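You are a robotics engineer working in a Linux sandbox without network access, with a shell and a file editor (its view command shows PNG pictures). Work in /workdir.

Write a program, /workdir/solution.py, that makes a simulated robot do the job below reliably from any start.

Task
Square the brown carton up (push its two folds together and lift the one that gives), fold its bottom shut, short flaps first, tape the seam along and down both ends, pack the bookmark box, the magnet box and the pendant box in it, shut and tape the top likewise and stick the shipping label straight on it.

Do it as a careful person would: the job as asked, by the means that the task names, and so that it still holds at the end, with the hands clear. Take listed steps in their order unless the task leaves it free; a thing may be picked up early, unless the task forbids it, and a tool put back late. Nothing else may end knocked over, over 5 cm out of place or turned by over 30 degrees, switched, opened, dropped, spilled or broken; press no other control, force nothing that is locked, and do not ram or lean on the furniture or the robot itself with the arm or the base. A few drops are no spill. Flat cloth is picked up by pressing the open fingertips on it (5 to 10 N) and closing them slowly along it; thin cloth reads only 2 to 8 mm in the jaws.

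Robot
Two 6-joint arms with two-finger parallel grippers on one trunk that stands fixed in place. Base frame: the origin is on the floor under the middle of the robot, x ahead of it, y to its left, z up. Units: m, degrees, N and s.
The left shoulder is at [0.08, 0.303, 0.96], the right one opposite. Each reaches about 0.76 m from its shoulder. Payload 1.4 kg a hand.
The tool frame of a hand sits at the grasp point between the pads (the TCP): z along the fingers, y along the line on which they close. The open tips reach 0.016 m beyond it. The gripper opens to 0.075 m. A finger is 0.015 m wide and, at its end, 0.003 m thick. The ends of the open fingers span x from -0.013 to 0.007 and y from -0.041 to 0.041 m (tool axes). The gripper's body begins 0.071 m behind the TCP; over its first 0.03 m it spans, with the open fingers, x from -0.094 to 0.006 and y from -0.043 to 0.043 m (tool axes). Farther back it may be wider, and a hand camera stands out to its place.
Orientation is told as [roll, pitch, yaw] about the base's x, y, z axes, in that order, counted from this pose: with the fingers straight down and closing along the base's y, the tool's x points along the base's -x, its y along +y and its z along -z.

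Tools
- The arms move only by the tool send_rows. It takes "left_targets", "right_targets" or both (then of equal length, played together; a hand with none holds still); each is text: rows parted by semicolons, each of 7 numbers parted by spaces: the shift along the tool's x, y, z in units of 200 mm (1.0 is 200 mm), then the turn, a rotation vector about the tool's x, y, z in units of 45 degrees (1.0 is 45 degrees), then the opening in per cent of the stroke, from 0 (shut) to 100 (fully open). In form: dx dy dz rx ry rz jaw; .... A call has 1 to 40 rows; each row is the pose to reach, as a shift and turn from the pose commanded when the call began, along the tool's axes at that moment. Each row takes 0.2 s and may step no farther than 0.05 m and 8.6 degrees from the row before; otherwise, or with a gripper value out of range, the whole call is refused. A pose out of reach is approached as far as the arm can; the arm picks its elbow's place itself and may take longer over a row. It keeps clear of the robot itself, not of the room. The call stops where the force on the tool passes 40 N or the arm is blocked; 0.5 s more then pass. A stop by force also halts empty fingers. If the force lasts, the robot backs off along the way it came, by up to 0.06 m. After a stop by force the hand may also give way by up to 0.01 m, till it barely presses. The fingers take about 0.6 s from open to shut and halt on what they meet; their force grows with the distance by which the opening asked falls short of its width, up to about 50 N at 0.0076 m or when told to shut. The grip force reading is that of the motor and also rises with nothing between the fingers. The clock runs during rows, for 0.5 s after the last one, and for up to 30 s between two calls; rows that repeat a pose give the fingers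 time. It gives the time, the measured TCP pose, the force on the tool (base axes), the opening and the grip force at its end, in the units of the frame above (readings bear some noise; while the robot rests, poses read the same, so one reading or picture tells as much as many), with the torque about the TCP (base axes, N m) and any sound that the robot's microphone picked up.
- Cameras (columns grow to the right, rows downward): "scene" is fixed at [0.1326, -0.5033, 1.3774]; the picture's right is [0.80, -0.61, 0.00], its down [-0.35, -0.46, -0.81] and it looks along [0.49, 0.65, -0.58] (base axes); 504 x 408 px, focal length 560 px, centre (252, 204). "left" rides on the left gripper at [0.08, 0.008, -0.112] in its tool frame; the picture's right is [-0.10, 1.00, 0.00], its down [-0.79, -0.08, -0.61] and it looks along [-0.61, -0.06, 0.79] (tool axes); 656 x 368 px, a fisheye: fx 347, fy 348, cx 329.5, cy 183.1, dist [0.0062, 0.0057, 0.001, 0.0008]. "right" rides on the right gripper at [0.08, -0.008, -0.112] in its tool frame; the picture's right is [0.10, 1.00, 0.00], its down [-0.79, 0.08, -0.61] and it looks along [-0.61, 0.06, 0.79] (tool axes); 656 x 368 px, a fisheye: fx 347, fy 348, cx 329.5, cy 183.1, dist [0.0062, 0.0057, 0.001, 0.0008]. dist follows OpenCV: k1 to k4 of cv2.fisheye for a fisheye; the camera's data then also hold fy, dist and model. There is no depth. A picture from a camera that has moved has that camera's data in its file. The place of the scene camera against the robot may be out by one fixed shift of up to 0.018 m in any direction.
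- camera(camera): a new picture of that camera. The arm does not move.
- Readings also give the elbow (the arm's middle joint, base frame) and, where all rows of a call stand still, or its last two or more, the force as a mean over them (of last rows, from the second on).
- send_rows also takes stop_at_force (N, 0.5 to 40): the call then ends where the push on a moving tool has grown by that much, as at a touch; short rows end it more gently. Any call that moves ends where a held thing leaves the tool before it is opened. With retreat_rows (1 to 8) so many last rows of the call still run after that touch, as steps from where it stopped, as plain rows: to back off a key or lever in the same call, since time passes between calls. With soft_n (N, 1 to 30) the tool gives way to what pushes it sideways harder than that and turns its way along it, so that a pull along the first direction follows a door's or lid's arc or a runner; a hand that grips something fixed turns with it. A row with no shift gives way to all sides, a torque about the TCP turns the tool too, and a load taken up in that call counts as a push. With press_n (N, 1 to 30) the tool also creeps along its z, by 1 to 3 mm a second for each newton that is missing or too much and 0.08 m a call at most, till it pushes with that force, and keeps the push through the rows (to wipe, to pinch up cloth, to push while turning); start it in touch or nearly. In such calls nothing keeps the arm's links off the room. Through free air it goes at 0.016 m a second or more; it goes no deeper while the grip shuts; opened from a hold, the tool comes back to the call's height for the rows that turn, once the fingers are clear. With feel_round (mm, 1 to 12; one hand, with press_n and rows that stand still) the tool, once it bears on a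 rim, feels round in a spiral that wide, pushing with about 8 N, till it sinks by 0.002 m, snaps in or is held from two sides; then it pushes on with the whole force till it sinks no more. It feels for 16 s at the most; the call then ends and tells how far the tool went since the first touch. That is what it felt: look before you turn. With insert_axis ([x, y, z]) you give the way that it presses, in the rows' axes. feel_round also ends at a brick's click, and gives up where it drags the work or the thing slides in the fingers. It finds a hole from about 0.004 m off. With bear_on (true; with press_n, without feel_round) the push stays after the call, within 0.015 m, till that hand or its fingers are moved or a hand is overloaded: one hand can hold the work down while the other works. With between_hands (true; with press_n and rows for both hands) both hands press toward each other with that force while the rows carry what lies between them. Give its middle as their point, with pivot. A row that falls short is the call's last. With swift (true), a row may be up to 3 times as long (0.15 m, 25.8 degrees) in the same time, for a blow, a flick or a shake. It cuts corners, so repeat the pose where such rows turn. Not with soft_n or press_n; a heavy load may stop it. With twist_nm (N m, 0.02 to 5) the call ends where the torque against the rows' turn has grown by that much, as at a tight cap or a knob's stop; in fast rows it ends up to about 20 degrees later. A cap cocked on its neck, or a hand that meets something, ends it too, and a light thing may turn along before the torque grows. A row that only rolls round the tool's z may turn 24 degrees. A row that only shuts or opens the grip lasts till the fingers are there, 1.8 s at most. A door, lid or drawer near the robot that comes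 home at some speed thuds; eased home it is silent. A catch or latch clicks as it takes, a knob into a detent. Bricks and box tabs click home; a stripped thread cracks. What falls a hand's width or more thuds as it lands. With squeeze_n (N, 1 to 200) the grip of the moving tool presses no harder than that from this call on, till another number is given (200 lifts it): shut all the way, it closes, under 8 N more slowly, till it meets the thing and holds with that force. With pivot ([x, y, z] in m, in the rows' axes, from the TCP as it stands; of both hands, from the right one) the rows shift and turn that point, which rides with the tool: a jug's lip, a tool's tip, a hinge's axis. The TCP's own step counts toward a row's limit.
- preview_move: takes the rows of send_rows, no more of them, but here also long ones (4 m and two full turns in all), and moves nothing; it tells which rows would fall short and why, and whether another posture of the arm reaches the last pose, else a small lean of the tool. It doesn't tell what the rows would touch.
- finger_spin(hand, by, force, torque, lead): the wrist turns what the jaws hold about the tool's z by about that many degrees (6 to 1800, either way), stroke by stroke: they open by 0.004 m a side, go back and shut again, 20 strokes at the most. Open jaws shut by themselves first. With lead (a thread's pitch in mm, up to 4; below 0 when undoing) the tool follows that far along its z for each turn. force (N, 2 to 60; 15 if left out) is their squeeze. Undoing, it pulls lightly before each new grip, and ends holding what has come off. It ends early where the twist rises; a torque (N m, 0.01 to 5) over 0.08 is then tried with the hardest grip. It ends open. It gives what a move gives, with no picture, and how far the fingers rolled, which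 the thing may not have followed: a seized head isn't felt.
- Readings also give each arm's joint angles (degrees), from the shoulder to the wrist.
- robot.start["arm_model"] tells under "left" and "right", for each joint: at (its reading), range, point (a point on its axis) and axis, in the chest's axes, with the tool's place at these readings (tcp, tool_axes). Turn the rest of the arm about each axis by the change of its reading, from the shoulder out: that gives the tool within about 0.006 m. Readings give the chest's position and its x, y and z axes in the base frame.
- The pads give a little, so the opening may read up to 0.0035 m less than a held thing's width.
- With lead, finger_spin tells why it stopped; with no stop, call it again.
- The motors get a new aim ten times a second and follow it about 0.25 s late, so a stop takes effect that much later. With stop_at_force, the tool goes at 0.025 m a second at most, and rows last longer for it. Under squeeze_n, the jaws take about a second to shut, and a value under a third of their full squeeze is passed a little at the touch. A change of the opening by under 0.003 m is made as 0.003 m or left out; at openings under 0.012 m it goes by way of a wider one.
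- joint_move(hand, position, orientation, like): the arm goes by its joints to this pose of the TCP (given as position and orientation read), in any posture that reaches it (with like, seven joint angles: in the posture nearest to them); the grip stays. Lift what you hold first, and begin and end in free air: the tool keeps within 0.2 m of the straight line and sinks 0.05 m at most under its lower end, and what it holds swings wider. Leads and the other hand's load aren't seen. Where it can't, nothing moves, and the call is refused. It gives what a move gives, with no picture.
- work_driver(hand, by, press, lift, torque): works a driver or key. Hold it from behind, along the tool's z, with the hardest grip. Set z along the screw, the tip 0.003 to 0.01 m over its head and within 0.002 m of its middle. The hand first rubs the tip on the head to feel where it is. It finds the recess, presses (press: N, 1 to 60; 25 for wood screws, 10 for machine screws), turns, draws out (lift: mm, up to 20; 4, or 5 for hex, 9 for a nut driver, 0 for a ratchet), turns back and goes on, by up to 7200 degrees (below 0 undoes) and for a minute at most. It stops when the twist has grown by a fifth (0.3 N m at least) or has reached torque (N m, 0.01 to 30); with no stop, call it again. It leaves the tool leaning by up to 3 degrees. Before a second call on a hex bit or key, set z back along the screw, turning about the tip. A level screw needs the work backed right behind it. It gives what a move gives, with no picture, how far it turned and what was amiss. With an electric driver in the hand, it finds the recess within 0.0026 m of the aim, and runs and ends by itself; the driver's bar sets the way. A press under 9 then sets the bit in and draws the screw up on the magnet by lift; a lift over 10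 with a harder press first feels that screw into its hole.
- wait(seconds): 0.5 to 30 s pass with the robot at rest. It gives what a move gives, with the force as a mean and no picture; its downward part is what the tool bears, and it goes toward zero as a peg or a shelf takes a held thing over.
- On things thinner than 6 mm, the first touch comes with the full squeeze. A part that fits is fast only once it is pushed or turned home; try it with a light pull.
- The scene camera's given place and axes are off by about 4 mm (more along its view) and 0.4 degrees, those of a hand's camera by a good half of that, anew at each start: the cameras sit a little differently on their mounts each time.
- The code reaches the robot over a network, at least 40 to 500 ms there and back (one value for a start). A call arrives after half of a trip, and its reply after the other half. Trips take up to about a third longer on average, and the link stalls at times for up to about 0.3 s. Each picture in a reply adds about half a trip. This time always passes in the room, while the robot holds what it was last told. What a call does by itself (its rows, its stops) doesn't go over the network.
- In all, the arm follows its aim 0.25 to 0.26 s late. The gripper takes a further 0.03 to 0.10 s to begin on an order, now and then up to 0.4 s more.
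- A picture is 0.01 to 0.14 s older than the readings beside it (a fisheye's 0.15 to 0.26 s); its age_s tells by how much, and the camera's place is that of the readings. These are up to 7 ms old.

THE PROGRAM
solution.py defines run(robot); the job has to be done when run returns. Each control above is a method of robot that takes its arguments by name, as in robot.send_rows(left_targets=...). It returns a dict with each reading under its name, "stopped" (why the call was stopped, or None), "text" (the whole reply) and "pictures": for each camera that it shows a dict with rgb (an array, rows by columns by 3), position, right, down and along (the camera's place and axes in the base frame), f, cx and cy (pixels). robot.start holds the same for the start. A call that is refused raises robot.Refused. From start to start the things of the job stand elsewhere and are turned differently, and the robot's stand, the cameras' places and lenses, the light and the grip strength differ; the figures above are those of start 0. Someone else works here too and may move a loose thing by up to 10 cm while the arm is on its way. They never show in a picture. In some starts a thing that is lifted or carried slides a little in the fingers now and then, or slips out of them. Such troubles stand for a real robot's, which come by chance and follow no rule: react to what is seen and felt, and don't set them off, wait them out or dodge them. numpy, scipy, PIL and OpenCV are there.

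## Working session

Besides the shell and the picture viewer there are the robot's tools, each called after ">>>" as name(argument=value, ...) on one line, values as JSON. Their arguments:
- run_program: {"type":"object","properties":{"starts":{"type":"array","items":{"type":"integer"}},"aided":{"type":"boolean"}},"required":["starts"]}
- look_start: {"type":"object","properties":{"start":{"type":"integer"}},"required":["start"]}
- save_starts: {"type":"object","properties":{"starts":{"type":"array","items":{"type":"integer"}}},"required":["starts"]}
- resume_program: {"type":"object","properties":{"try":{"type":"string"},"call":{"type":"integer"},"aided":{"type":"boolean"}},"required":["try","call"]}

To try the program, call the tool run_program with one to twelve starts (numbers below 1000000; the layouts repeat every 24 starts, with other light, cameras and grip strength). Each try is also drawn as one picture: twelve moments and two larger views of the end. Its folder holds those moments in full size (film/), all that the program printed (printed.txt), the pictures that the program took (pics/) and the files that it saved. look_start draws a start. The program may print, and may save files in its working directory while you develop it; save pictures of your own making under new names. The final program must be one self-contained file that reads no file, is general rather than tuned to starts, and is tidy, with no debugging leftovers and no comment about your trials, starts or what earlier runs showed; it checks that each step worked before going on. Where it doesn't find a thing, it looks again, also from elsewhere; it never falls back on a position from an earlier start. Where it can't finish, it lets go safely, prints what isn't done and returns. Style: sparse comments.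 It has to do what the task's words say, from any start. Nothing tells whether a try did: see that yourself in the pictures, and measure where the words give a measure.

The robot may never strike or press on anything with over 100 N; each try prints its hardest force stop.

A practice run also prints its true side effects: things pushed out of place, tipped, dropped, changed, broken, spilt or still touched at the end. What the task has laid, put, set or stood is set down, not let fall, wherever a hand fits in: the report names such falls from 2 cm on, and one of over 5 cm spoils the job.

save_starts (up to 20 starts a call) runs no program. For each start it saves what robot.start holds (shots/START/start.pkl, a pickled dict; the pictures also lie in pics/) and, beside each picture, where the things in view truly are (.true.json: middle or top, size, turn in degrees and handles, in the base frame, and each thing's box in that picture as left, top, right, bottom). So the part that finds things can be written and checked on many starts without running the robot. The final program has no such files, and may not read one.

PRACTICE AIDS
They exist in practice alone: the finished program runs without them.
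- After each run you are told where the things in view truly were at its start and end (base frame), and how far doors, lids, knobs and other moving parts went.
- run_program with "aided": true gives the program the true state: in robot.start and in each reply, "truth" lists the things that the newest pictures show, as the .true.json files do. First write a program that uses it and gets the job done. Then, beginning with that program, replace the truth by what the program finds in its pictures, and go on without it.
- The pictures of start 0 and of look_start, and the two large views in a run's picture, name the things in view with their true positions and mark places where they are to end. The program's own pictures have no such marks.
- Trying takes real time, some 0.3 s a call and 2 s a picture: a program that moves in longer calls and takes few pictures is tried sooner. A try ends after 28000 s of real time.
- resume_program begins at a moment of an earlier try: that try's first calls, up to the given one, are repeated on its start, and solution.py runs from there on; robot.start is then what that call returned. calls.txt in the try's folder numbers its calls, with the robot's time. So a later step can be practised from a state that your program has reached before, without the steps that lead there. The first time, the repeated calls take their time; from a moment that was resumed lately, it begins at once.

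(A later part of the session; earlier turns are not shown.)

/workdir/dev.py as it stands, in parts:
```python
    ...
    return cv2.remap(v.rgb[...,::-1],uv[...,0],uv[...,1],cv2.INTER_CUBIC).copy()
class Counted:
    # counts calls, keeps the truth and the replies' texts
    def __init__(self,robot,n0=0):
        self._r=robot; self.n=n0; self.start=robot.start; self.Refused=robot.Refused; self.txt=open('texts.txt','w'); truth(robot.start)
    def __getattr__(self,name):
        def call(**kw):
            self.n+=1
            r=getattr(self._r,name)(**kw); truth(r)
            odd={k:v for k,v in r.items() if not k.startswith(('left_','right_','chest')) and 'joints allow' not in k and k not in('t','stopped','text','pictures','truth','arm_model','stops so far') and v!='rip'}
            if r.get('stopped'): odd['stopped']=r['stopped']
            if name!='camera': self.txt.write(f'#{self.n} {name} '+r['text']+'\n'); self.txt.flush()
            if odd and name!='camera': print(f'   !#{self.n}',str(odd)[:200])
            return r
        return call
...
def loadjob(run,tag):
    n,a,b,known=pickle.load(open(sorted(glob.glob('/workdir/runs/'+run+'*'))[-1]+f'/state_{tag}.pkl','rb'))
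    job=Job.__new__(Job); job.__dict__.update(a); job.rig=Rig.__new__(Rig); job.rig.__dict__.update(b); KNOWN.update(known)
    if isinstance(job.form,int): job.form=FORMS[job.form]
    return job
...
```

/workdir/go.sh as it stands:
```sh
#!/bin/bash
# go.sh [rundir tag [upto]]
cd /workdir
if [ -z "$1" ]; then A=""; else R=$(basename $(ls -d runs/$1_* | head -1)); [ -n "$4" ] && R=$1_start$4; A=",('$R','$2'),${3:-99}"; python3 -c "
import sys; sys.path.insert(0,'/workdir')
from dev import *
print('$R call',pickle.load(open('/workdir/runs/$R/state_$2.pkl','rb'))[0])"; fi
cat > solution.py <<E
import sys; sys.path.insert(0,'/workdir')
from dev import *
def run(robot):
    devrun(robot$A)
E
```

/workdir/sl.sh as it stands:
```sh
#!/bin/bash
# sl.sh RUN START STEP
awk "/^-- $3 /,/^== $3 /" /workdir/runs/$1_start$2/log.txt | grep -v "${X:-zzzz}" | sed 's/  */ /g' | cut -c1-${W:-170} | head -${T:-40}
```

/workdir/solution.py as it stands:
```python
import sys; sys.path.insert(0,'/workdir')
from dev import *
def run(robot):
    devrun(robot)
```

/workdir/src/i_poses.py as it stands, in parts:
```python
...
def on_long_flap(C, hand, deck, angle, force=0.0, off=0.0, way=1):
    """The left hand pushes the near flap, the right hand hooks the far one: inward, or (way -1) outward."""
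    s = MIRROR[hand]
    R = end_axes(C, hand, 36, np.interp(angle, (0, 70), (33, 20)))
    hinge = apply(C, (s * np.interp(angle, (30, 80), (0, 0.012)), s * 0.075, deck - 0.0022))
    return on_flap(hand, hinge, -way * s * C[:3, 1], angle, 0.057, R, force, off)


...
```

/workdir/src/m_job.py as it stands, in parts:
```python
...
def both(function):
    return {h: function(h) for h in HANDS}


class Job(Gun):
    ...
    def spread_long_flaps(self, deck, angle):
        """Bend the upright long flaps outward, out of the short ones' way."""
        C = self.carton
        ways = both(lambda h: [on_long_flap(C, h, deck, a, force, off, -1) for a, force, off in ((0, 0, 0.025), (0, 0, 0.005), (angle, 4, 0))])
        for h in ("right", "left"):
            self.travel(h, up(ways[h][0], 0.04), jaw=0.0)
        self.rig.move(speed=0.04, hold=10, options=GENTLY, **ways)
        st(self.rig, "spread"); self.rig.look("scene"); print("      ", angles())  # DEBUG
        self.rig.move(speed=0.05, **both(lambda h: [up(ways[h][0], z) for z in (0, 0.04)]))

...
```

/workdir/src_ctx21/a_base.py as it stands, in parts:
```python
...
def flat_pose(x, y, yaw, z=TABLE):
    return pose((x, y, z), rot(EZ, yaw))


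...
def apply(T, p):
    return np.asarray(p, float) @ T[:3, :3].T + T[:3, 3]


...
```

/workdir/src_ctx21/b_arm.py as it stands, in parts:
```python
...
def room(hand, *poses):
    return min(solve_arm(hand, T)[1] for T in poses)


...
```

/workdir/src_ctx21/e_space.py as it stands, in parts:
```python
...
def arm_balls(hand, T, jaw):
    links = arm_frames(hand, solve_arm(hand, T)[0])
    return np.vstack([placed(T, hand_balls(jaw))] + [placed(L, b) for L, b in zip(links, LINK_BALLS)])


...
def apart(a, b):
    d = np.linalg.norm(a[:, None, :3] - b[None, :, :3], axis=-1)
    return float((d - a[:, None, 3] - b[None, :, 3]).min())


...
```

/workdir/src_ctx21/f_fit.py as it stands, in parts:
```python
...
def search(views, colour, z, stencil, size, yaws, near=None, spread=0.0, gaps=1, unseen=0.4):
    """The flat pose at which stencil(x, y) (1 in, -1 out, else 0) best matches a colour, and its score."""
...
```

```bash
cd /workdir && cat dry.py | head -90 && ./go.sh 112 9 14 1030
```

```text
# kinematic dry run of the whole job without vision: finds Python errors and planning failures
from dev import *
import dev, io, contextlib
from multiprocessing import Pool
L=pickle.load(open('layouts.pkl','rb'))
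def synth(n):
    r=np.random.default_rng(n); ok=[k for k in range(24) if k!=22]; e=L[r.choice(ok)]['edge'][0,3]
    def one(get,turn):
        while True:
            l=L[r.choice(ok)]; T=get(l)
            if T is not None: return flat_pose(T[0,3]-l['edge'][0,3]+e+r.normal(0,0.01),T[1,3]+r.normal(0,0.015),heading(T[:3,0])+r.normal(0,turn))
    def pts(b): return placed(b.T,np.array([(x,y,0,0) for x in np.linspace(-1,1,15) for y in np.linspace(-1,1,15)])*(*b.half,0))
    tall=lambda b:Block(b.T,(*b.half[:2],1))
    while True:
        l=dict(carton=one(lambda l:l['carton'],5),label=one(lambda l:l['label'],4),gun=one(lambda l:l['gun'],4),boxes={k:one(lambda l:l['boxes'][k],200) for k in BOXES})
        G=[[Block(l['carton']@pose(FLAT_BULK[0]),FLAT_BULK[1])],[lying(l['label']@pose((0.015,0,0)),(0.14,0.1,0.07))],gun_blocks(l['gun'])]+[[lying(T,BOXES[k][1])] for k,T in l['boxes'].items()]
        if all(beside(pts(a),map(tall,B))>0.015 for A in G for B in G if A is not B for a in A) and all(pts(a)[:,0].min()>e-0.03*(A is G[0]) for A in G for a in A) and max(T[0,3] for T in [l['label'],*l['boxes'].values()])<0.73: break
    l['edge']=flat_pose(e,apply(l['carton'],(0.075,0,0))[1],0); return l
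class Bot:
    def __init__(s,n):
        s.start=pickle.load(open(f'shots/{n%24}/start.pkl','rb')); s.n=0; s.t=0; s.width=0; s.hold=set()
        s.T={h:arm_frames(h,vec(4-MIRROR[h]*45*(n==22),0,92,68,90,0))[-1] for h in HANDS}; s.o=dict.fromkeys(HANDS,0.0); s.start=dict(s.start,**s.reply())
    def reply(s):
        r={'stopped':None,'text':'','t':s.t,'heard':'rip'}
        for h in HANDS: r.update({h+'_position':s.T[h][:3,3],h+'_orientation':to_rpy(s.T[h][:3,:3]),h+'_opening':s.o[h],h+'_force':[0,0,0]})
        return r
    def wait(s,seconds): s.t+=seconds; s.n+=1; return s.reply()
    def send_rows(s,**k):
        s.n+=1; rows=0
        for h in HANDS:
            if h+'_targets' in k:
                R=k[h+'_targets'].split(';'); rows=len(R); x=np.array(R[-1].split(),float); assert rows<=40
                s.T[h]=s.T[h]@pose(x[:3]*0.2,expm(np.radians(x[3:6]*45))); want=x[6]*0.00075
                if want>0: s.o[h]=want; s.hold.discard(h)
                elif rows==7 and len(set(r.strip() for r in R))==1 and 'squeeze_n' in k: s.o[h]=s.width; s.hold.add(h)
                elif h not in s.hold: s.o[h]=0
        s.t+=rows*0.2+0.9; return s.reply()
class V:
    def __init__(s,T,name): s.T=T; s.name=name
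class Dry(Job):
    def __init__(s,n):
        Job.__init__(s,Bot(n)); l=L[n] if n<24 else synth(n); s.rig.look=lambda c,d=None:V(s.rig.at.get(c,np.eye(4))@pose(CAMERA),c)
        s.boxes=dict(l['boxes']); s.label=l['label']; s.carton=l['carton']; s.set_edge(l['edge'])
        s.gun=l['gun'] if l['gun'] is not None else flat_pose(s.edge[0,3]+0.24,min(-0.4,apply(s.carton,(0.26,0,0))[1]-0.12),0); s.widen()
    def survey(s): pass
    def seek(s,finder,name,hand,target,views=(),**w):
        if not views and not s.view_from(hand,target,**w): print('NOVIEW',name,hand)
        if name=='carton': return (V(None,hand),s.carton,0.0)
        if name.endswith(' box'): s.rig.robot.width=BOXES[name[:-4]][1][1]; return s.boxes[name[:-4]]
        s.rig.robot.width={'tape gun':0.0218,'label':0.0003}.get(name,0)
        return {'tape gun':s.gun,'label':s.label,'flat carton':s.carton}.get(name,True)
    def feel_table(s,poses): return both(lambda h:(0,0))
    def recognise(s,*f):
        s.carton=s.station; s.view_carton('right',None); s.view_carton('left',None); s.set_carton(s.station,TALL if TALL in f else LYING if s.form is UPTURNED else OPEN)
    def tape_lies(s,*a): return True
    def lies_inside(s,name): s.view_from("right", apply(s.carton,(0,0,0.05)), (0.3, 0.36), (72, 90), show=apply(s.carton, INSIDE)); return True
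    def meet_wall(s,a,h,l,f): s.roll((a,h,l,f,0 if a>0 else 180)); return a
    def roll(s,*k): Job.roll(s,*k); s.k=k[-1]; return True
    def roller(s): return vec(s.k[0],0,s.k[1]) if hasattr(s,'k') else np.zeros(3)
dev.box_field=lambda *a:None; dev.coverage=lambda *a:(lambda p:0); dev.white_at=lambda *a:True; dev.report=lambda j:None; dev.find_flat=lambda v:None
_k=[0]
def _fl(v,T,*r): return None if r else T
dev.fit_label=_fl
def one(n):
    buf=io.StringIO(); t=time.time(); res='ok'
    with contextlib.redirect_stdout(buf):
        j=Dry(n)
        try:
            for name,step in j.steps(): print('STEP',name); j.attempt(step)
            res+=' D %s'%err(j.bending,None)
        except Failed as e: res=f'FAILED in {name}: {e} '+' '.join(f.name for f in traceback.extract_tb(e.__traceback__)[2:])
        except Exception: res=' '.join(f'{f.name}:{f.lineno}' for f in traceback.extract_tb(sys.exc_info()[2])[2:])+' '+repr(sys.exc_info()[1])
    odd=[];step=''
    for l in buf.getvalue().splitlines():
        if l.startswith('STEP'): step=l[5:14]
        elif 'slid' in l: res+=' slid %.0f %.0f'%(lambda g:(g[0]*1000,g[1]))(eval(l.split('slid')[1].split(')')[0]+')'))
        elif 'label (' in l: res+=' '+l.split('label')[1].split('|')[0]
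        elif 'OUT OF' in l or 'NOVIEW' in l or 'trouble' in l: odd.append(step+':'+l)
    return f'{n:2d} cpu {time.time()-t:.0f} sim {j.rig.robot.t:.0f} calls {j.rig.robot.n} {res}'+(f'\n     {len(odd)} odd: {odd[0]} .. {odd[-1]}' if odd else '')
if __name__=='__main__':
  with Pool(2) as p:
    for s in p.imap(one,[int(a) for a in sys.argv[1:]] or range(24)): print(s,flush=True)
112_start1030 call 496
```

```bash
cd /workdir && cat > t108.py <<'E'
from dev import *
job=loadjob('112_start1030','9'); C=job.carton; deck=SHUT.height
for C in (job.carton,flat_pose(0.43,-0.13,-89),flat_pose(0.48,-0.13,-89)):
 for deck in (SHUT.height,UPTURNED.height):
  ways = both(lambda h: [on_long_flap(C, h, deck, a, force, off, -1) for a, force, off in ((0, 0, 0.025), (0, 0, 0.005), (16, 4, 0))])
  print([round(room(h,up(ways[h][0],0.04),*ways[h]),1) for h in HANDS], apart(arm_balls('left',ways['left'][0],0),arm_balls('right',ways['right'][0],0)), [apply(inv(C)@T,TIP).round(3) for h in HANDS for T in ways[h]])
E
python3 t108.py; (python3 dry.py > dry.out 2>&1 &)
```

```text
[27.7, 48.1] 0.0237943572030576 [array([ 0.   , -0.023,  0.161]), array([-0.   , -0.043,  0.161]), array([-0.003, -0.089,  0.155]), array([-0.   ,  0.033,  0.161]), array([0.   , 0.053, 0.161]), array([0.005, 0.091, 0.164])]
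[-0.8, 36.2] 0.02379435720305778 [array([ 0.   , -0.023,  0.234]), array([-0.   , -0.043,  0.234]), array([-0.002, -0.088,  0.229]), array([-0.   ,  0.033,  0.234]), array([0.   , 0.053, 0.234]), array([0.004, 0.091, 0.237])]
[60.8, 56.9] 0.023794357203057795 [array([-0.   , -0.023,  0.161]), array([ 0.   , -0.043,  0.161]), array([-0.003, -0.088,  0.155]), array([0.   , 0.033, 0.161]), array([-0.   ,  0.053,  0.161]), array([0.004, 0.092, 0.165])]
[46.3, 49.9] 0.023794357203057774 [array([ 0.   , -0.023,  0.234]), array([-0.   , -0.043,  0.234]), array([-0.003, -0.088,  0.228]), array([0.   , 0.033, 0.234]), array([-0.   ,  0.053,  0.234]), array([0.004, 0.092, 0.238])]
[48.1, 51.1] 0.023794357203057934 [array([-0.   , -0.023,  0.161]), array([-0.   , -0.043,  0.161]), array([-0.003, -0.089,  0.155]), array([0.   , 0.033, 0.161]), array([-0.   ,  0.053,  0.161]), array([0.004, 0.092, 0.165])]
[31.7, 37.4] 0.023794357203057837 [array([-0.   , -0.023,  0.234]), array([ 0.   , -0.043,  0.234]), array([-0.002, -0.089,  0.228]), array([0.   , 0.033, 0.234]), array([-0.   ,  0.053,  0.234]), array([0.004, 0.092, 0.237])]
```

```bash
cd /workdir && sed -i 's/((0, 0, 0.025), (0, 0, 0.005), (angle, 4, 0))/((0, 0, 0.018), (0, 0, 0.005), (angle, 3, 0))/' src/m_job.py && cat solution.py
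```

```text
import sys; sys.path.insert(0,'/workdir')
from dev import *
def run(robot):
    devrun(robot,('112_start1030','9'),14)
```

>>> resume_program(try="112_start1030", call=496, aided=true)

```text
start 1030: the program ran to its end; ended at 4536 s after 1580 calls; force stops 4, the hardest at 59 N; side effects: none; picture: runs/113_start1030/film.png
truly, at the start (base frame, m): bookmark box middle [0.544, -0.112, 0.751], turned 131.0 degrees; brown carton inside top [0.343, -0.35, 0.818], turned -135.0 degrees; magnet box middle [0.453, -0.156, 0.755], turned 74.0 degrees; pendant box middle [0.489, -0.544, 0.757], turned -113.0 degrees; shipping label middle [0.633, -0.336, 0.815], turned -135.0 degrees; brown carton left bottom flap middle [0.34, -0.297, 0.748], turned to 0.0 degrees (shut 90.0, open 0.0); brown carton front bottom flap middle [0.312, -0.319, 0.742], turned to 0.0 degrees (shut 90.0, open 0.0); brown carton left wall middle [0.4, -0.357, 0.748], turned to 2.0 degrees (shut 90.0, open 0.0); brown carton back bottom flap middle [0.206, -0.425, 0.751], turned to 0.0 degrees (shut 90.0, open 0.0); brown carton back wall middle [0.269, -0.488, 0.751], turned to 178.0 degrees (shut 90.0, open 0.0); brown carton left top flap middle [0.46, -0.417, 0.748], turned to 0.0 degrees (shut 90.0, open 0.0); brown carton front top flap middle [0.438, -0.445, 0.742], turned to 0.0 degrees (shut 90.0, open 0.0); brown carton right bottom flap middle [0.184, -0.453, 0.744], turned to -0.0 degrees (shut 90.0, open 0.0); brown carton right wall middle [0.244, -0.513, 0.744], turned to 2.0 degrees (shut 90.0, open 0.0); brown carton back top flap middle [0.332, -0.551, 0.751], turned to 0.0 degrees (shut 90.0, open 0.0); brown carton right top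 flap middle [0.304, -0.573, 0.744], turned to -0.0 degrees (shut 90.0, open 0.0)
truly, at the end (base frame, m): brown carton middle [0.538, -0.2, 0.792], turned -85.0 degrees; shipping label middle [0.633, -0.336, 0.815], turned -135.0 degrees; brown carton left wall middle [0.452, -0.097, 0.792], turned to 88.6 degrees (shut 90.0, open 0.0); brown carton left top flap middle [0.456, -0.135, 0.839], turned to 90.0 degrees (shut 90.0, open 0.0); brown carton right top flap middle [0.468, -0.282, 0.839], turned to 90.0 degrees (shut 90.0, open 0.0); brown carton back top flap middle [0.424, -0.214, 0.843], turned to 90.3 degrees (shut 90.0, open 0.0); brown carton right wall middle [0.472, -0.32, 0.792], turned to 88.6 degrees (shut 90.0, open 0.0); brown carton back wall middle [0.385, -0.217, 0.792], turned to 91.4 degrees (shut 90.0, open 0.0); brown carton front top flap middle [0.5, -0.204, 0.843], turned to 89.9 degrees (shut 90.0, open 0.0); label feeder middle [0.651, -0.354, 0.777], turned -135.0 degrees; red tape gun middle [0.125, -0.715, 0.769], turned -4.0 degrees; leaflet middle [0.572, -0.727, 0.873], turned -135.0 degrees
truly, parts that move: brown carton left bottom flap turns from 90 (shut) to 0 (open) degrees: 0 at the start, 0 to 147.1 on the way, 89.7 at the end; brown carton front bottom flap turns from 90 (shut) to 0 (open) degrees: 0 at the start, -14.1 to 90.4 on the way, 90 at the end; brown carton left wall turns from 90 (shut) to 0 (open) degrees: 2 at the start, 2 to 135 on the way, 88.6 at the end; brown carton back bottom flap turns from 90 (shut) to 0 (open) degrees: 0 at the start, -13.9 to 90.3 on the way, 90.2 at the end; brown carton back wall turns from 90 (shut) to 0 (open) degrees: 178 at the start, 45 to 178 on the way, 91.4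 at the end; brown carton left top flap turns from 90 (shut) to 0 (open) degrees: 0 at the start, 0 to 138.4 on the way, 90 at the end; brown carton front top flap turns from 90 (shut) to 0 (open) degrees: 0 at the start, -13 to 90.1 on the way, 89.9 at the end; brown carton right bottom flap turns from 90 (shut) to 0 (open) degrees: -0 at the start, -0 to 158.4 on the way, 89.7 at the end
```

```bash
cd /workdir; cat dry.out | cut -c1-200; X="goal" W=170 T=40 ./sl.sh 113 1030 10; grep -c . runs/113_start1030/log.txt; grep '^==\|^--\|Failed\|SLIP\|taped' runs/113_start1030/log.txt | cut -c1-120
```

```text
 0 cpu 37 sim 850 calls 338 ok D (487 -80 -84)  (-1, 0, 30, 0) 0.046216256186355484 [0. 0. 0.]
 1 cpu 35 sim 837 calls 338 ok D (392 -141 -84)  (-1, 0, 30, 0) 0.04118249462127426 [0. 0. 0.]
 2 cpu 45 sim 853 calls 348 ok D (389 -149 -88)  (-1, 0, 30, 0) 0.04764526796661771 [0. 0. 0.]
 3 cpu 50 sim 879 calls 351 ok D (397 -84 -89)  (1, -24, 30, 0) 0.017965693028617925 [0. 0. 0.]
 4 cpu 40 sim 860 calls 348 ok D (478 -158 -102)  (-1, 0, 30, 0) 0.01412744834996738 [0. 0. 0.]
 5 cpu 42 sim 875 calls 353 ok D (459 -128 -99) slid 58 14  (-1, 0, 30, 0) 0.047794988257395574 [0. 0. 0.]
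 6 cpu 33 sim 830 calls 336 ok D (486 -110 -78)  (-1, 0, 30, 8) 0.018131566434756878 [0. 0. 0.]
 7 cpu 36 sim 848 calls 338 ok D (501 -120 -65)  (-1, 0, 30, 0) 0.046216256186355484 [0. 0. 0.]
 8 cpu 40 sim 862 calls 349 ok D (411 -150 -76)  (1, 0, 30, 0) 0.014260607845905098 [0. 0. 0.]
 9 cpu 34 sim 844 calls 337 ok D (531 -217 -93)  (-1, 0, 30, 0) 0.033387593083487446 [0. 0. 0.]
10 cpu 37 sim 854 calls 351 ok D (503 -151 -81)  (-1, 0, 30, 0) 0.03199837753705762 [0. 0. 0.]
11 cpu 33 sim 864 calls 349 ok D (435 -125 -90)  (-1, 0, 30, 0) 0.03547578922172511 [0. 0. 0.]
12 cpu 34 sim 831 calls 334 ok D (435 -115 -90)  (-1, 0, 30, 0) 0.04608377947051304 [0. 0. 0.]
13 cpu 36 sim 856 calls 344 ok D (411 -218 -98)  (-1, 0, 30, 0) 0.03796557720889851 [0. 0. 0.]
14 cpu 32 sim 833 calls 332 ok D (388 -163 -96)  (-1, 0, 30, 0) 0.04763748204272898 [0. 0. 0.]
15 cpu 34 sim 824 calls 324 ok D (410 -160 -74)  (-1, 0, 30, 0) 0.02394081576235118 [0. 0. 0.]
16 cpu 37 sim 875 calls 358 ok D (475 -151 -99) slid 29 12  (-1, 0, 30, 0) 0.046216256186355484 [0. 0. 0.]
17 cpu 40 sim 876 calls 359 ok D (451 -170 -89) slid 58 37  (-1, 0, 30, 0) 0.038907812604658504 [0. 0. 0.]
18 cpu 32 sim 837 calls 336 ok D (460 -147 -74)  (-1, 0, 30, 0) 0.047794988257395574 [0. 0. 0.]
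19 cpu 36 sim 884 calls 356 ok D (435 -115 -90)  (-1, 0, 30, 0) 0.04608377947051304 [0. 0. 0.]
20 cpu 31 sim 836 calls 336 ok D (482 -113 -90)  (-1, 0, 30, 0) 0.046216256186355484 [0. 0. 0.]
21 cpu 37 sim 858 calls 350 ok D (450 -150 -89) slid 50 28  (-1, 0, 30, 8) 0.01990545162299378 [0. 0. 0.]
22 cpu 46 sim 943 calls 366 ok D (429 -304 -105) slid 113 25  (-1, 0, 30, 0) 0.012062159414467505 [0. 0. 0.]
     5 odd: making ro:NOVIEW flat carton left .. sticking :NOVIEW label left
23 cpu 34 sim 854 calls 346 ok D (475 -189 -85)  (-1, 0, 30, 0) 0.04402335323078875 [0. 0. 0.]
-- 10 shutting its top 08:52:36
 fit left [ 3.1 -2.5 0.2 0. -5. ] 0.81
 fit right [-3.7 2.3 -0.1 0. -2.3] 0.90
 !#506 {'stopped in row 10 (right hand)': "the force on the tool changed by as much as was asked; the commanded pose now lies on the row's line, as far along as the tool 
[#507 1130s] level | l p=[ 0.438 -0.098 0.863] e=[0. 0. 0.] F=[ 2.6 -1.1 -0.6] o=0.0 | r p=[ 0.454 -0.333 0.883] e=[0. 0. 0.] F=[-1.9 -0.8 0. ] o=0.0
 fit left [-0.9 -4.9 0.3 0. -4.7] 0.85
 travel off right None [0.006 2.39 ] [-0.002 0.005 -0.002]
 fit right [-1. 5.8 -0.8 0. -2.5] 0.79
 travel off left None [0.008 1.703] [-0.001 -0.002 0.007]
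[#517 1154s] spread | l p=[ 0.374 -0.214 0.915] e=[ 7. -4. 7.] F=[ 3.8 -1.6 0.5] o=0.0 | r p=[ 0.517 -0.216 0.916] e=[-7. 6. 2.] F=[-4.3 1.1 0. ] o=0.0
 kb=90 kt=-4 fb=90 ft=-5 lb=90 lW=88 rb=90
 fit left [-0.3 -3.1 0.6 0. -2.2] 0.85
 fit right [-0.4 3.1 -1.2 0. -2.3] 0.76
 carton true-in-frame [-8. 14. 52.] yaw 1.3 z-axis [-1. -0.1 0. ] kb=90 fb=90 lb=90 lW=88 rb=90 | gun -30 3 -1.0
 travel off left None [0.006 1.71 ] [ 0.001 -0.004 0.005]
 travel off right None [0.006 1.452] [-0.002 0.006 -0. ]
[#530 1179s] level | l p=[ 0.433 -0.155 0.866] e=[ 3. -3. 11.] F=[-3. 4.3 2.9] o=0.0 | r p=[ 0.433 -0.27 0.861] e=[0. 5. 2.] F=[ 2.1 -2.2 2.6] o=0.0
[#532 1204s] short | l p=[ 0.429 -0.128 0.821] e=[ 7. -24. 9.] F=[ 2.5 -5.7 0.8] o=0.0 | r p=[ 0.432 -0.299 0.823] e=[-4. 19. 2.] F=[-1.4 2.7 1.3] o=0.0
 kb=90 fb=90 lb=90 lt=138 lW=88 rb=90 rt=142
 travel off right None [0.005 1.645] [-0.004 0.003 0.002]
 travel off left None [0.008 2.041] [-0.001 -0.001 0.008]
 fit left [ 0.1 -14.3 -4.4 0. -0.8] 0.85
 travel off right None [0.005 2.298] [-0.001 0.005 0.002]
 fit right [-4.8 2.7 -2. 0. -2.2] 0.97
 holder left [-0.002 -0.013]
 fit left [ 1.2 -1. 0.4 0. -2.3] 0.88
 travel off right None [0.005 2.262] [-0.001 0.004 0.002]
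 fit right [-4.5 1.9 -1.3 0. -2.3] 1.01
 pitches [[20, 20, 20, 20, 20], [20, 20, 20, 20, 20]]
 travel off left None [0.006 1.471] [ 0.002 -0.005 0.003]
 travel off right None [0.007 1.41 ] [-0.003 0.006 -0. ]
[#584 1288s] squeezed | l p=[ 0.441 -0.091 0.843] e=[ 1. 11. -8.] F=[-2.8 11.5 2.7] o=0.0 | r p=[ 0.432 -0.332 0.836] e=[ 2. -10. -9.] F=[-0.7 -9.5 -0.1] o=0.0
 fit left [ 0.4 -2. 0. 0. -1.9] 0.81
 travel off right None [0.006 2.6 ] [-0.001 0.006 -0.001]
 fit right [-5.1 5.5 -1.3 0. -3.8] 1.00
 travel off right None [0.005 1.592] [-0.002 0.004 0.003]
 travel off left None [0.009 2.062] [-0.003 -0.002 0.009]
[#600 1320s] held | l p=[ 0.419 -0.194 0.85 ] e=[ 15. -24. 23.] F=[ 0.2 -0.2 6.5] o=0.0 | r p=[ 0.504 -0.217 0.913] e=[-2. 6. 1.] F=[ 4. 0. -0.6] o=0.0
 carton true-in-frame [-8. 13. 52.] yaw 1.0 z-axis [-1. -0.09 0. ] kb=90 kt=90 fb=90 ft=52 lb=90 lt=90 lW=89 rb=90 rt=90 | gun -30 3 -1.0
 fit left [ 1.5 -1.3 0.2 0. -2.3] 0.91
948
-- 10 shutting its top 08:52:36
== 10 done at call 622, 1356 s
-- 11 taping its top 08:56:38
   taped False kb=90 kt=53 fb=90 ft=53 lb=90 lt=88 lW=89 rb=90 rt=88
   taped False kb=90 kt=53 fb=90 ft=53 lb=90 lt=88 lW=89 rb=90 rt=88
   taped False kb=90 kt=90 fb=90 ft=90 lb=90 lt=90 lW=89 rb=90 rt=90
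   taped False kb=90 kt=90 fb=90 ft=90 lb=90 lt=90 lW=89 rb=90 rt=90
   taped False kb=90 kt=90 fb=90 ft=90 lb=90 lt=90 lW=89 rb=90 rt=90
   taped False kb=90 kt=90 fb=90 ft=90 lb=90 lt=90 lW=89 rb=90 rt=90
  Failed the tape does not stay on the seam None [ 0.314 -0.364  0.936]
   taped False kb=90 kt=90 fb=90 ft=90 lb=90 lt=90 lW=89 rb=90 rt=90
   taped False kb=90 kt=90 fb=90 ft=90 lb=90 lt=90 lW=89 rb=90 rt=90
   taped False kb=90 kt=90 fb=90 ft=90 lb=90 lt=90 lW=89 rb=90 rt=90
   taped False kb=90 kt=90 fb=90 ft=90 lb=90 lt=90 lW=89 rb=90 rt=90
   taped False kb=90 kt=90 fb=90 ft=90 lb=90 lt=90 lW=89 rb=90 rt=90
  Failed the tape does not stay on the seam None [ 0.31  -0.364  0.936]
   taped False kb=90 kt=90 fb=90 ft=90 lb=90 lt=90 lW=89 rb=90 rt=90
   taped False kb=90 kt=90 fb=90 ft=90 lb=90 lt=90 lW=89 rb=90 rt=90
   taped False kb=90 kt=90 fb=90 ft=90 lb=90 lt=90 lW=89 rb=90 rt=90
   taped False kb=90 kt=90 fb=90 ft=90 lb=90 lt=90 lW=89 rb=90 rt=90
   taped False kb=90 kt=90 fb=90 ft=90 lb=90 lt=90 lW=89 rb=90 rt=90
  Failed the tape does not stay on the seam None [ 0.312 -0.367  0.935]
dev.Failed: the tape does not stay on the seam
```

```bash
cd /workdir && python3 - <<'E'
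s=open('dev.py').read()
s=s.replace("            self.n+=1\n","            self.n+=1\n            if time.time()-T_BEGIN>CAP*60: raise RuntimeError('dev time cap')\n",1).replace("class Counted:","T_BEGIN=time.time(); CAP=float(open('/workdir/cap.txt').read())\nclass Counted:",1)
open('dev.py','w').write(s)
E
echo 30 > cap.txt; X="goal\|travel off\|fit " W=190 T=90 ./sl.sh 113 1030 11
```

```text
-- 11 taping its top 08:56:38
 steadying (0.022859565481989887, 74) [ -0.011 -0.052 -7.189 46.671 -17.73 ]
 aside [ 55. -25.] 0.057315389351832544
 true lat 6 (mine 1) tilt 91 (mine 89.8) handle lat 1 (mine 2) low 45
 roll [135. 2. 51.] [ 0.923 1.636 -0.4 ] 
 roll [117. 0. 50.] [6.489 2.328 0.3 ] rip
 roll [116. 0. 51.] [ 6.464 0.625 -0.7 ] 
 !#648 {'heard': 'snap, rip'}
 roll [110. 0. 71.] [ 4.942 -0.967 -1.6 ] snap, rip
 true lat -3 (mine 0) tilt 91 (mine 89.6) handle lat -7 (mine 2) low 55
 !#650 {'heard': 'snap'}
 roll [136. 3. 52.] [-0.451 -0.669 1.6 ] snap
 roll [110. -1. 49.] [3.494 1.145 1.6 ] 
 roll [104. -0. 51.] [ 6.36 1.936 -1.1 ] 
 roll [103. 1. 50.] [5.847 1.774 0.1 ] 
 roll [99. 1. 72.] [4.454 0.573 0. ] 
 true lat -17 (mine 1) tilt 91 (mine 89.7) handle lat -22 (mine 2) low 56
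 roll [135. 3. 52.] [-0.967 -2.235 1.2 ] 
 roll [100. -3. 48.] [ 3.575 2.242 -0.8 ] 
 roll [94. 0. 50.] [4.591 1.064 0.3 ] rip
 roll [94. 1. 50.] [ 6.039 1.659 -0.5 ] 
 !#660 {'heard': 'snap, rip'}
 roll [94. 2. 71.] [ 5.245 0.414 -2.3 ] snap, rip
 true lat 15 (mine 2) tilt 91 (mine 90.0) handle lat 9 (mine 2) low 55
 !#662 {'heard': 'snap'}
 roll [136. 2. 52.] [0.665 0.853 1.2 ] snap
 roll [97. -5. 49.] [ 2.615 0.107 -0.1 ] 
 roll [93. 1. 51.] [5.296 1.112 0.9 ] 
 roll [85. -1. 71.] [ 5.437 0.3 -1.2 ] 
 true lat -29 (mine -1) tilt 91 (mine 89.3) handle lat -34 (mine 3) low 54
 roll [136. 2. 53.] [-0.177 -2.393 1.7 ] 
 roll [88. -6. 50.] [ 1.659 -0.624 1.9 ] 
 roll [80. 0. 51.] [6.109 1.253 0.1 ] 
 roll [75. 1. 52.] [ 4.65 1.862 -0.7 ] 
 roll [73. 1. 74.] [ 6.013 -0.043 -1.1 ] 
 true lat 30 (mine 1) tilt 91 (mine 89.9) handle lat 24 (mine 2) low 58
 true lat 30 (mine 1) tilt 91 (mine 89.9) handle lat 24 (mine 2) low 58
 roll [143. 7. 205.] [-0.724 1.056 -0.8 ] 
 taped False kb=90 kt=53 fb=90 ft=53 lb=90 lt=88 lW=89 rb=90 rt=88
 pitches [[20, 20, 20, 20, 20], [20, 20, 20, 20, 20]]
[#689 1499s] squeezed | l p=[ 0.437 -0.047 0.844] e=[ 0. 10. -9.] F=[0.4 4.9 0.5] o=0.0 | r p=[ 0.458 -0.29 0.834] e=[ 6. -13. -11.] F=[ 0.2 -5.1 -1.3] o=0.0
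 tape left 0/6 [0.336 0.328 0.333 0.332]
 tape right 0/6 [0.334 0.337 0.334 0.349]
 tape right 0/11 [0.358 0.355 0.298 0.288]
 tape right 0/7 [0.34 0.336 0.333 0.382]
 steadying (0.02332975278618473, 80) [ -0.016 -0.05 -10.749 51.841 -45.236]
 aside [ 55. -25.] 0.057315389351832544
 true lat 5 (mine 2) tilt 91 (mine 89.9) handle lat 0 (mine 2) low 47
 roll [136. 2. 52.] [0.605 0.059 1.7 ] 
 roll [117. 1. 51.] [5.051 2.062 0. ] rip
 roll [115. 1. 51.] [ 5.496 1.23 -0.1 ] 
 !#730 {'heard': 'snap, rip'}
 roll [111. 0. 72.] [4.285 1.112 0.4 ] snap, rip
 true lat -4 (mine 0) tilt 91 (mine 89.5) handle lat -8 (mine 3) low 58
 !#732 {'heard': 'snap'}
 roll [136. 2. 52.] [-0.018 1.204 1.4 ] snap
 roll [111. 0. 50.] [4.451 0.6 1.3 ] 
 roll [110. 2. 51.] [ 5.51 1.43 -0.7 ] 
 roll [109. 1. 71.] [ 5.668 0.818 -1.2 ] 
 true lat -18 (mine 1) tilt 91 (mine 89.5) handle lat -23 (mine 3) low 58
 roll [136. 1. 52.] [-1.333 -1.914 1.6 ] 
 roll [109. -1. 50.] [5.641 0.419 1.1 ] rip
 roll [103. 1. 51.] [4.519 1.597 1.9 ] 
 roll [102. 1. 52.] [7.165 0.716 1.2 ] 
 !#741 {'heard': 'snap, rip'}
 roll [102. 1. 73.] [ 5.043 0.459 -1.3 ] snap, rip
 true lat 14 (mine 1) tilt 91 (mine 89.8) handle lat 7 (mine 2) low 59
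 !#743 {'heard': 'snap'}
 roll [135. 2. 52.] [0.075 1.097 1.3 ] snap
 roll [104. -2. 51.] [ 4.213 1.518 -0.9 ] 
 roll [95. -0. 49.] [5.05 0.559 1.1 ] 
 roll [94. 2. 51.] [ 5.623 1.623 -0.9 ] 
 roll [89. 0. 71.] [ 3.58 1.06 -1.1 ] 
 true lat -30 (mine 0) tilt 91 (mine 89.2) handle lat -34 (mine 4) low 55
 roll [135. 2. 51.] [-1.725 -1.787 1.8 ] 
 roll [92. -5. 51.] [ 1.845 2.08 -1. ] 
 roll [83. 1. 50.] [4.897 1.271 1.4 ] 
 roll [82. 2. 51.] [ 6.328 1.675 -0.5 ] 
 roll [77. 2. 73.] [ 3.952 0.634 -1.8 ] 
 true lat 30 (mine 2) tilt 91 (mine 89.9) handle lat 24 (mine 3) low 58
 true lat 30 (mine 2) tilt 91 (mine 89.9) handle lat 24 (mine 3) low 58
 roll [140. 7. 206.] [-1.045 -0.631 -0.3 ] 
 taped False kb=90 kt=53 fb=90 ft=53 lb=90 lt=88 lW=89 rb=90 rt=88
 pitches [[20, 20, 20, 20, 20], [20, 20, 20, 20, 20]]
[#771 1667s] squeezed | l p=[ 0.438 -0.055 0.844] e=[ 1. 10. -9.] F=[-2.5 5. -0.9] o=0.0 | r p=[ 0.459 -0.298 0.834] e=[ 6. -14. -11.] F=[ 1.5 -3.8 -0.9] o=0.0
 tape left 0/7 [0.332 0.33 0.331 0.327]
 tape right 0/7 [0.333 0.336 0.335 0.346]
 tape right 0/11 [0.357 0.353 0.325 0.337]
 tape right 0/7 [0.339 0.334 0.333 0.387]
 steadying (0.022285161661706684, 74) [ -0.014 -0.051 -12.262 49.004 -29.544]
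```

```bash
cd /workdir && X="goal\|travel off\|fit \|aside\|pitches" W=150 T=400 ./sl.sh 113 1030 11 | sed -n '91,175p'; grep -h -c "snap, rip" runs/1[01]*/log.txt | tr '\n' ' '
```

```text
 roll [104. -1. 55.] [ 5.988 0.953 -0.3 ] 
 roll [90. -3. 75.] [ 4.363 0.675 -1. ] rip
 true lat -2 (mine -3) tilt 92 (mine 90.0) handle lat -12 (mine -2) low 58
 roll [ 89. -6. 118.] [1.471 0.892 3.9 ] rip
 !#840 {'heard': 'rip, rip'}
 roll [ 15. -3. 116.] [ 0.1 -0.008 9.8 ] rip, rip
 true lat -5 (mine -3) tilt 92 (mine 89.9) handle lat -15 (mine -3) low 104
 !#844 {'heard': 'rip, rip, rip'}
 roll [-89. -2. 120.] [ 2.954 -0.724 7.8 ] rip, rip, riprip
 !#848 {'right hand out of reach, approached as far as the arm can': 'row 4 (row 4: the arm would meet the other arm; short by 0.005 m and 1.0 degrees
 roll [-114. -2. 121.] [-1.381 0.304 5.5 ] rip
 !#849 {'right hand out of reach, approached as far as the arm can': 'row 2 (row 2: the arm would meet the other arm; short by 0.007 m and 2.0 degrees
 roll [-113. -2. 120.] [ 1.007 -1.279 6.7 ] 
 !#850 {'right hand out of reach, approached as far as the arm can': 'row 1 (row 1: the arm would meet the other arm; short by 0.007 m and 1.0 degrees
 roll [-113. -2. 120.] [ 0.7 -1.356 8. ] 
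 !#851 {'right hand out of reach, approached as far as the arm can': 'row 4 (row 4: the arm would meet the other arm; short by 0.008 m and 1.0 degrees
 roll [-117. -1. 119.] [ 3.116 -1.237 10.3 ] 
 !#852 {'right hand out of reach, approached as far as the arm can': 'row 1 (row 1: the arm would meet the other arm; short by 0.008 m and 2.0 degrees
 roll [-117. -1. 119.] [ 2.525 -1.093 8.8 ] 
 !#853 {'right hand out of reach, approached as far as the arm can': 'row 1 (row 1: the arm would meet the other arm; short by 0.007 m and 2.0 degrees
 roll [-117. -1. 119.] [ 2.158 -1.968 9.9 ] 
 !#854 {'right hand out of reach, approached as far as the arm can': 'row 1 (row 1: the arm would meet the other arm; short by 0.006 m and 1.0 degrees
 roll [-117. -1. 119.] [ 1.972 -0.449 10.3 ] 
 roll [-52. 3. 172.] [-0.947 2.077 0.9 ] 
 taped False kb=90 kt=90 fb=90 ft=90 lb=90 lt=90 lW=89 rb=90 rt=90
 !#860 {'heard': 'snap', 'stopped in row 34 (right hand)': 'the force on the tool passed its limit at 44 N (the readings are from after the stop); the
[#876 1898s] squeezed | l p=[ 0.436 -0.063 0.843] e=[-1. 13. -9.] F=[-0.4 5. 2.6] o=0.0 | r p=[ 0.454 -0.306 0.84 ] e=[ 4. -11. -5.] F=[-1.6 -4.5 -1.4
 tape left 6/6 [0.343 0.631 0.599 0.333]
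 tape left 14/15 [0.326 0.55 0.538 0.32 ]
 tape left 1/15 [0.329 0.323 0.338 0.318]
 tape left 0/15 [0.333 0.33 0.326 0.328]
 tape left 0/15 [0.347 0.343 0.343 0.342]
 steadying (0.02571451370552847, 80) [ -0.02 -0.054 -11.923 54.849 -52.425]
 true lat 17 (mine 4) tilt 93 (mine 90.7) handle lat 3 (mine 1) low 58
 roll [130. 1. 57.] [0.378 1.178 0. ] 
 roll [112. 2. 57.] [ 6.104 2.906 -0.9 ] rip
 roll [101. 2. 57.] [4.229 1.827 0.9 ] 
 roll [91. 1. 58.] [ 4.667 2.399 -0.4 ] 
 roll [77. -0. 79.] [ 5.388 -0.354 -1.8 ] rip
 true lat 9 (mine -0) tilt 93 (mine 90.5) handle lat -5 (mine -1) low 66
 roll [ 84. -11. 114.] [-0.288 1.723 2.5 ] rip
 !#927 {'heard': 'rip, rip, rip'}
 roll [ 14. -7. 112.] [ 1.425 -1.196 8.3 ] rip, rip, rip
 true lat -1 (mine -7) tilt 92 (mine 88.8) handle lat -9 (mine -2) low 104
 !#931 {'heard': 'rip, rip, rip'}
 !#932 {'heard': 'rip, rip'}
 roll [-92. -4. 120.] [ 2.701 -0.077 7.2 ] rip, rip, riprip, rip
 !#934 {'left hand out of reach, approached as far as the arm can': 'row 3 (row 3: the arm would meet the other arm; short by 0.006 m and 0.0 degrees)
 !#935 {'right hand out of reach, approached as far as the arm can': 'row 1 (row 1: the arm would meet the other arm; short by 0.007 m and 0.0 degrees
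 roll [-92. -3. 120.] [ 2.377 -1.96 7.1 ] 
 !#936 {'right hand out of reach, approached as far as the arm can': 'row 1 (row 1: the arm would meet the other arm; short by 0.006 m and 1.0 degrees
 roll [-92. -3. 120.] [ 0.88 -1.862 7.2 ] 
 !#937 {'right hand out of reach, approached as far as the arm can': 'row 1 (row 1: the arm would meet the other arm; short by 0.008 m and 2.0 degrees
 roll [-92. -3. 120.] [ 1.937 -1.029 7.6 ] 
 !#938 {'right hand out of reach, approached as far as the arm can': 'row 1 (row 1: the arm would meet the other arm; short by 0.007 m and 2.0 degrees
 roll [-92. -3. 120.] [ 1.583 -0.305 7.4 ] 
 !#939 {'right hand out of reach, approached as far as the arm can': 'row 1 (row 1: the arm would meet the other arm; short by 0.007 m and 1.0 degrees
 roll [-92. -3. 120.] [ 1.744 -0.916 6.8 ] 
 !#940 {'right hand out of reach, approached as far as the arm can': 'row 1 (row 1: the arm would meet the other arm; short by 0.008 m and 2.0 degrees
 roll [-92. -3. 120.] [ 2.336 -1.055 6.9 ] 
 !#941 {'right hand out of reach, approached as far as the arm can': 'row 1 (row 1: the arm would meet the other arm; short by 0.007 m and 1.0 degrees
 roll [-92. -3. 120.] [ 2.243 -0.949 7.4 ] 
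 !#942 {'left hand out of reach, approached as far as the arm can': 'row 1 (row 1: the arm would meet the other arm; short by 0.003 m and 1.0 degrees)
 !#945 {'heard': 'snap'}
 roll [-50. 3. 190.] [-1.583 0.305 0.4 ] ripsnap
 taped False kb=90 kt=90 fb=90 ft=90 lb=90 lt=90 lW=89 rb=90 rt=90
[#964 2100s] squeezed | l p=[ 0.435 -0.048 0.841] e=[ -3. 11. -12.] F=[-3.9 6.8 -0.3] o=0.0 | r p=[ 0.458 -0.289 0.839] e=[ 6. -11. -6.] F=[ 1. -6.4 -
 tape left 6/6 [0.343 0.615 0.592 0.333]
 tape left 14/15 [0.324 0.553 0.535 0.316]
 tape left 1/15 [0.334 0.328 0.347 0.322]
 tape left 0/15 [0.335 0.33 0.329 0.329]
 tape left 0/15 [0.351 0.345 0.345 0.344]
 steadying (0.025535411413600835, 80) [ -0.018 -0.055 -10.353 53.091 -50.83 ]
 true lat 14 (mine 1) tilt 94 (mine 90.6) handle lat -3 (mine -2) low 48
 roll [130. 0. 55.] [ 0.883 1.555 -0.9 ] 
 roll [115. -0. 56.] [5.75 0.797 0.1 ] rip
 roll [107. -0. 57.] [ 5.262 2.926 -0.6 ] 
 roll [101. -0. 56.] [ 5.64 0.603 -0.1 ] 
 roll [86. -3. 75.] [ 3.926 0.393 -0.7 ] rip
 true lat 4 (mine -3) tilt 93 (mine 90.1) handle lat -9 (mine -3) low 58
 roll [ 88. -5. 118.] [2.082 1.492 5.2 ] rip
 !#1015 {'heard': 'rip, rip'}
 roll [ 14. -2. 117.] [0.989 1.65 7.9 ] rip, rip
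 true lat 3 (mine -2) tilt 94 (mine 90.3) handle lat -14 (mine -3) low 103
 !#1019 {'heard': 'rip, rip, rip'}
0 0 0 0 0 0 2 2 0 0 6 0 2 2 6 0 2 0 0 0 0 0 0 0 0 0 0 0 4 0 0 0 0 0 0 0 0 16 0 0 0 34 
```

```bash
cd /workdir && cat > t109.py <<'E'
import glob,re,sys
import numpy as np
for d in sorted(glob.glob('runs/10[479]_*')+glob.glob('runs/11[1-9]_*')):
    try: T=open(d+'/texts.txt').read(); L=open(d+'/log.txt').read()
    except Exception: continue
    out=[];prev=False
    for blk in re.split(r'(?m)^#',T)[1:]:
        g=lambda k:eval(re.search(k+r': (.*)',blk)[1])
        try: on=abs(g('left_opening')-0.044)<0.004 and abs(g('right_opening')-0.022)<0.003
        except Exception: continue
        if on and not prev: out.append([])
        if on: out[-1].append(g('left_force'))
        prev=on
    walls=re.findall(r'roll \[ *(-?\d+)\..*\n +true lat .*\n(?: +!.*\n)? +roll \[ *\d+\. +-?\d+\. +(?:1[0-9][0-9])',L)
    print(d[5:],[np.mean(o[1:5],0).round(0).tolist() for o in out if len(o)>3][:3],walls[:5])
E
python3 t109.py
```

```text
104_start74 [[1.0, -2.0, 12.0], [1.0, -2.0, 11.0]] ['114', '113']
104_start75 [[-1.0, -0.0, 11.0], [0.0, -1.0, 10.0]] ['118', '117']
104_start76 [[-0.0, 0.0, 12.0], [1.0, -2.0, 12.0]] ['120', '122']
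104_start77 [[-1.0, -1.0, 12.0], [1.0, -2.0, 11.0]] ['115', '118']
104_start80 [[-0.0, -0.0, 9.0], [-1.0, -1.0, 10.0]] ['115', '116']
104_start91 [[1.0, -2.0, 14.0], [-0.0, -2.0, 12.0]] ['116', '119']
104_start92 [[-1.0, 0.0, 11.0], [-0.0, -2.0, 9.0]] ['118', '117']
104_start93 [[0.0, -0.0, 14.0], [1.0, -1.0, 9.0]] ['117', '116']
107_start1008 [[1.0, -0.0, 15.0], [-0.0, -0.0, 12.0]] ['114', '117']
107_start1009 [[-1.0, -0.0, 12.0], [-1.0, -0.0, 10.0]] ['114', '118']
107_start1013 [[1.0, -1.0, 13.0], [0.0, -1.0, 13.0], [1.0, -2.0, 14.0]] ['118', '121']
107_start1017 [[-1.0, 1.0, 11.0], [-1.0, -1.0, 12.0]] ['115', '115']
107_start102 [[1.0, -0.0, 12.0], [0.0, 1.0, 14.0], [-1.0, -1.0, 10.0]] ['115', '118', '113']
107_start1024 [] []
107_start1025 [[0.0, -1.0, 9.0], [0.0, -1.0, 10.0]] ['116', '115']
107_start1026 [[-0.0, -1.0, 10.0], [2.0, -2.0, 13.0]] ['120', '118']
107_start1029 [[1.0, -1.0, 15.0], [-0.0, -1.0, 12.0]] ['120', '117']
107_start1031 [] []
109_start1010 [[0.0, -0.0, 10.0], [-0.0, 0.0, 10.0]] ['119', '119']
109_start1011 [[-0.0, -0.0, 11.0], [-1.0, 1.0, 11.0]] ['116', '121']
109_start1012 [[-0.0, 1.0, 14.0], [-2.0, 3.0, 18.0]] ['113', '113', '113']
109_start1016 [[-0.0, -1.0, 10.0], [0.0, -0.0, 10.0]] ['114', '117']
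109_start1017 [[1.0, -0.0, 13.0], [1.0, -0.0, 11.0]] ['116', '119']
109_start1023 [[-1.0, -1.0, 10.0], [-1.0, 0.0, 9.0]] ['112', '116']
109_start1024 [] []
109_start1027 [[1.0, -0.0, 10.0], [1.0, -1.0, 9.0]] ['117', '120']
109_start1028 [[-1.0, 0.0, 11.0], [-0.0, -0.0, 11.0]] ['118', '122']
109_start1031 [[-0.0, 1.0, 10.0], [0.0, 0.0, 9.0]] ['117', '116']
111_start1030 [[-2.0, 1.0, 12.0], [-1.0, 1.0, 13.0]] ['113', '106']
111_start1041 [[1.0, -1.0, 11.0], [-1.0, -0.0, 9.0]] ['115', '117']
111_start1049 [[1.0, 0.0, 14.0], [-0.0, -1.0, 10.0]] ['117', '121']
111_start1054 [] []
112_start1030 [[1.0, -0.0, 13.0], [-2.0, -1.0, 21.0], [-4.0, 1.0, 21.0]] ['110', '121', '121', '105', '102']
112_start1050 [[-1.0, 1.0, 11.0], [1.0, -1.0, 12.0]] ['115', '122']
112_start1054 [] []
112_start1078 [] []
113_start1030 [[0.0, 1.0, 11.0], [1.0, -0.0, 11.0], [-1.0, 2.0, 11.0]] ['90', '77', '86', '109', '117']
```

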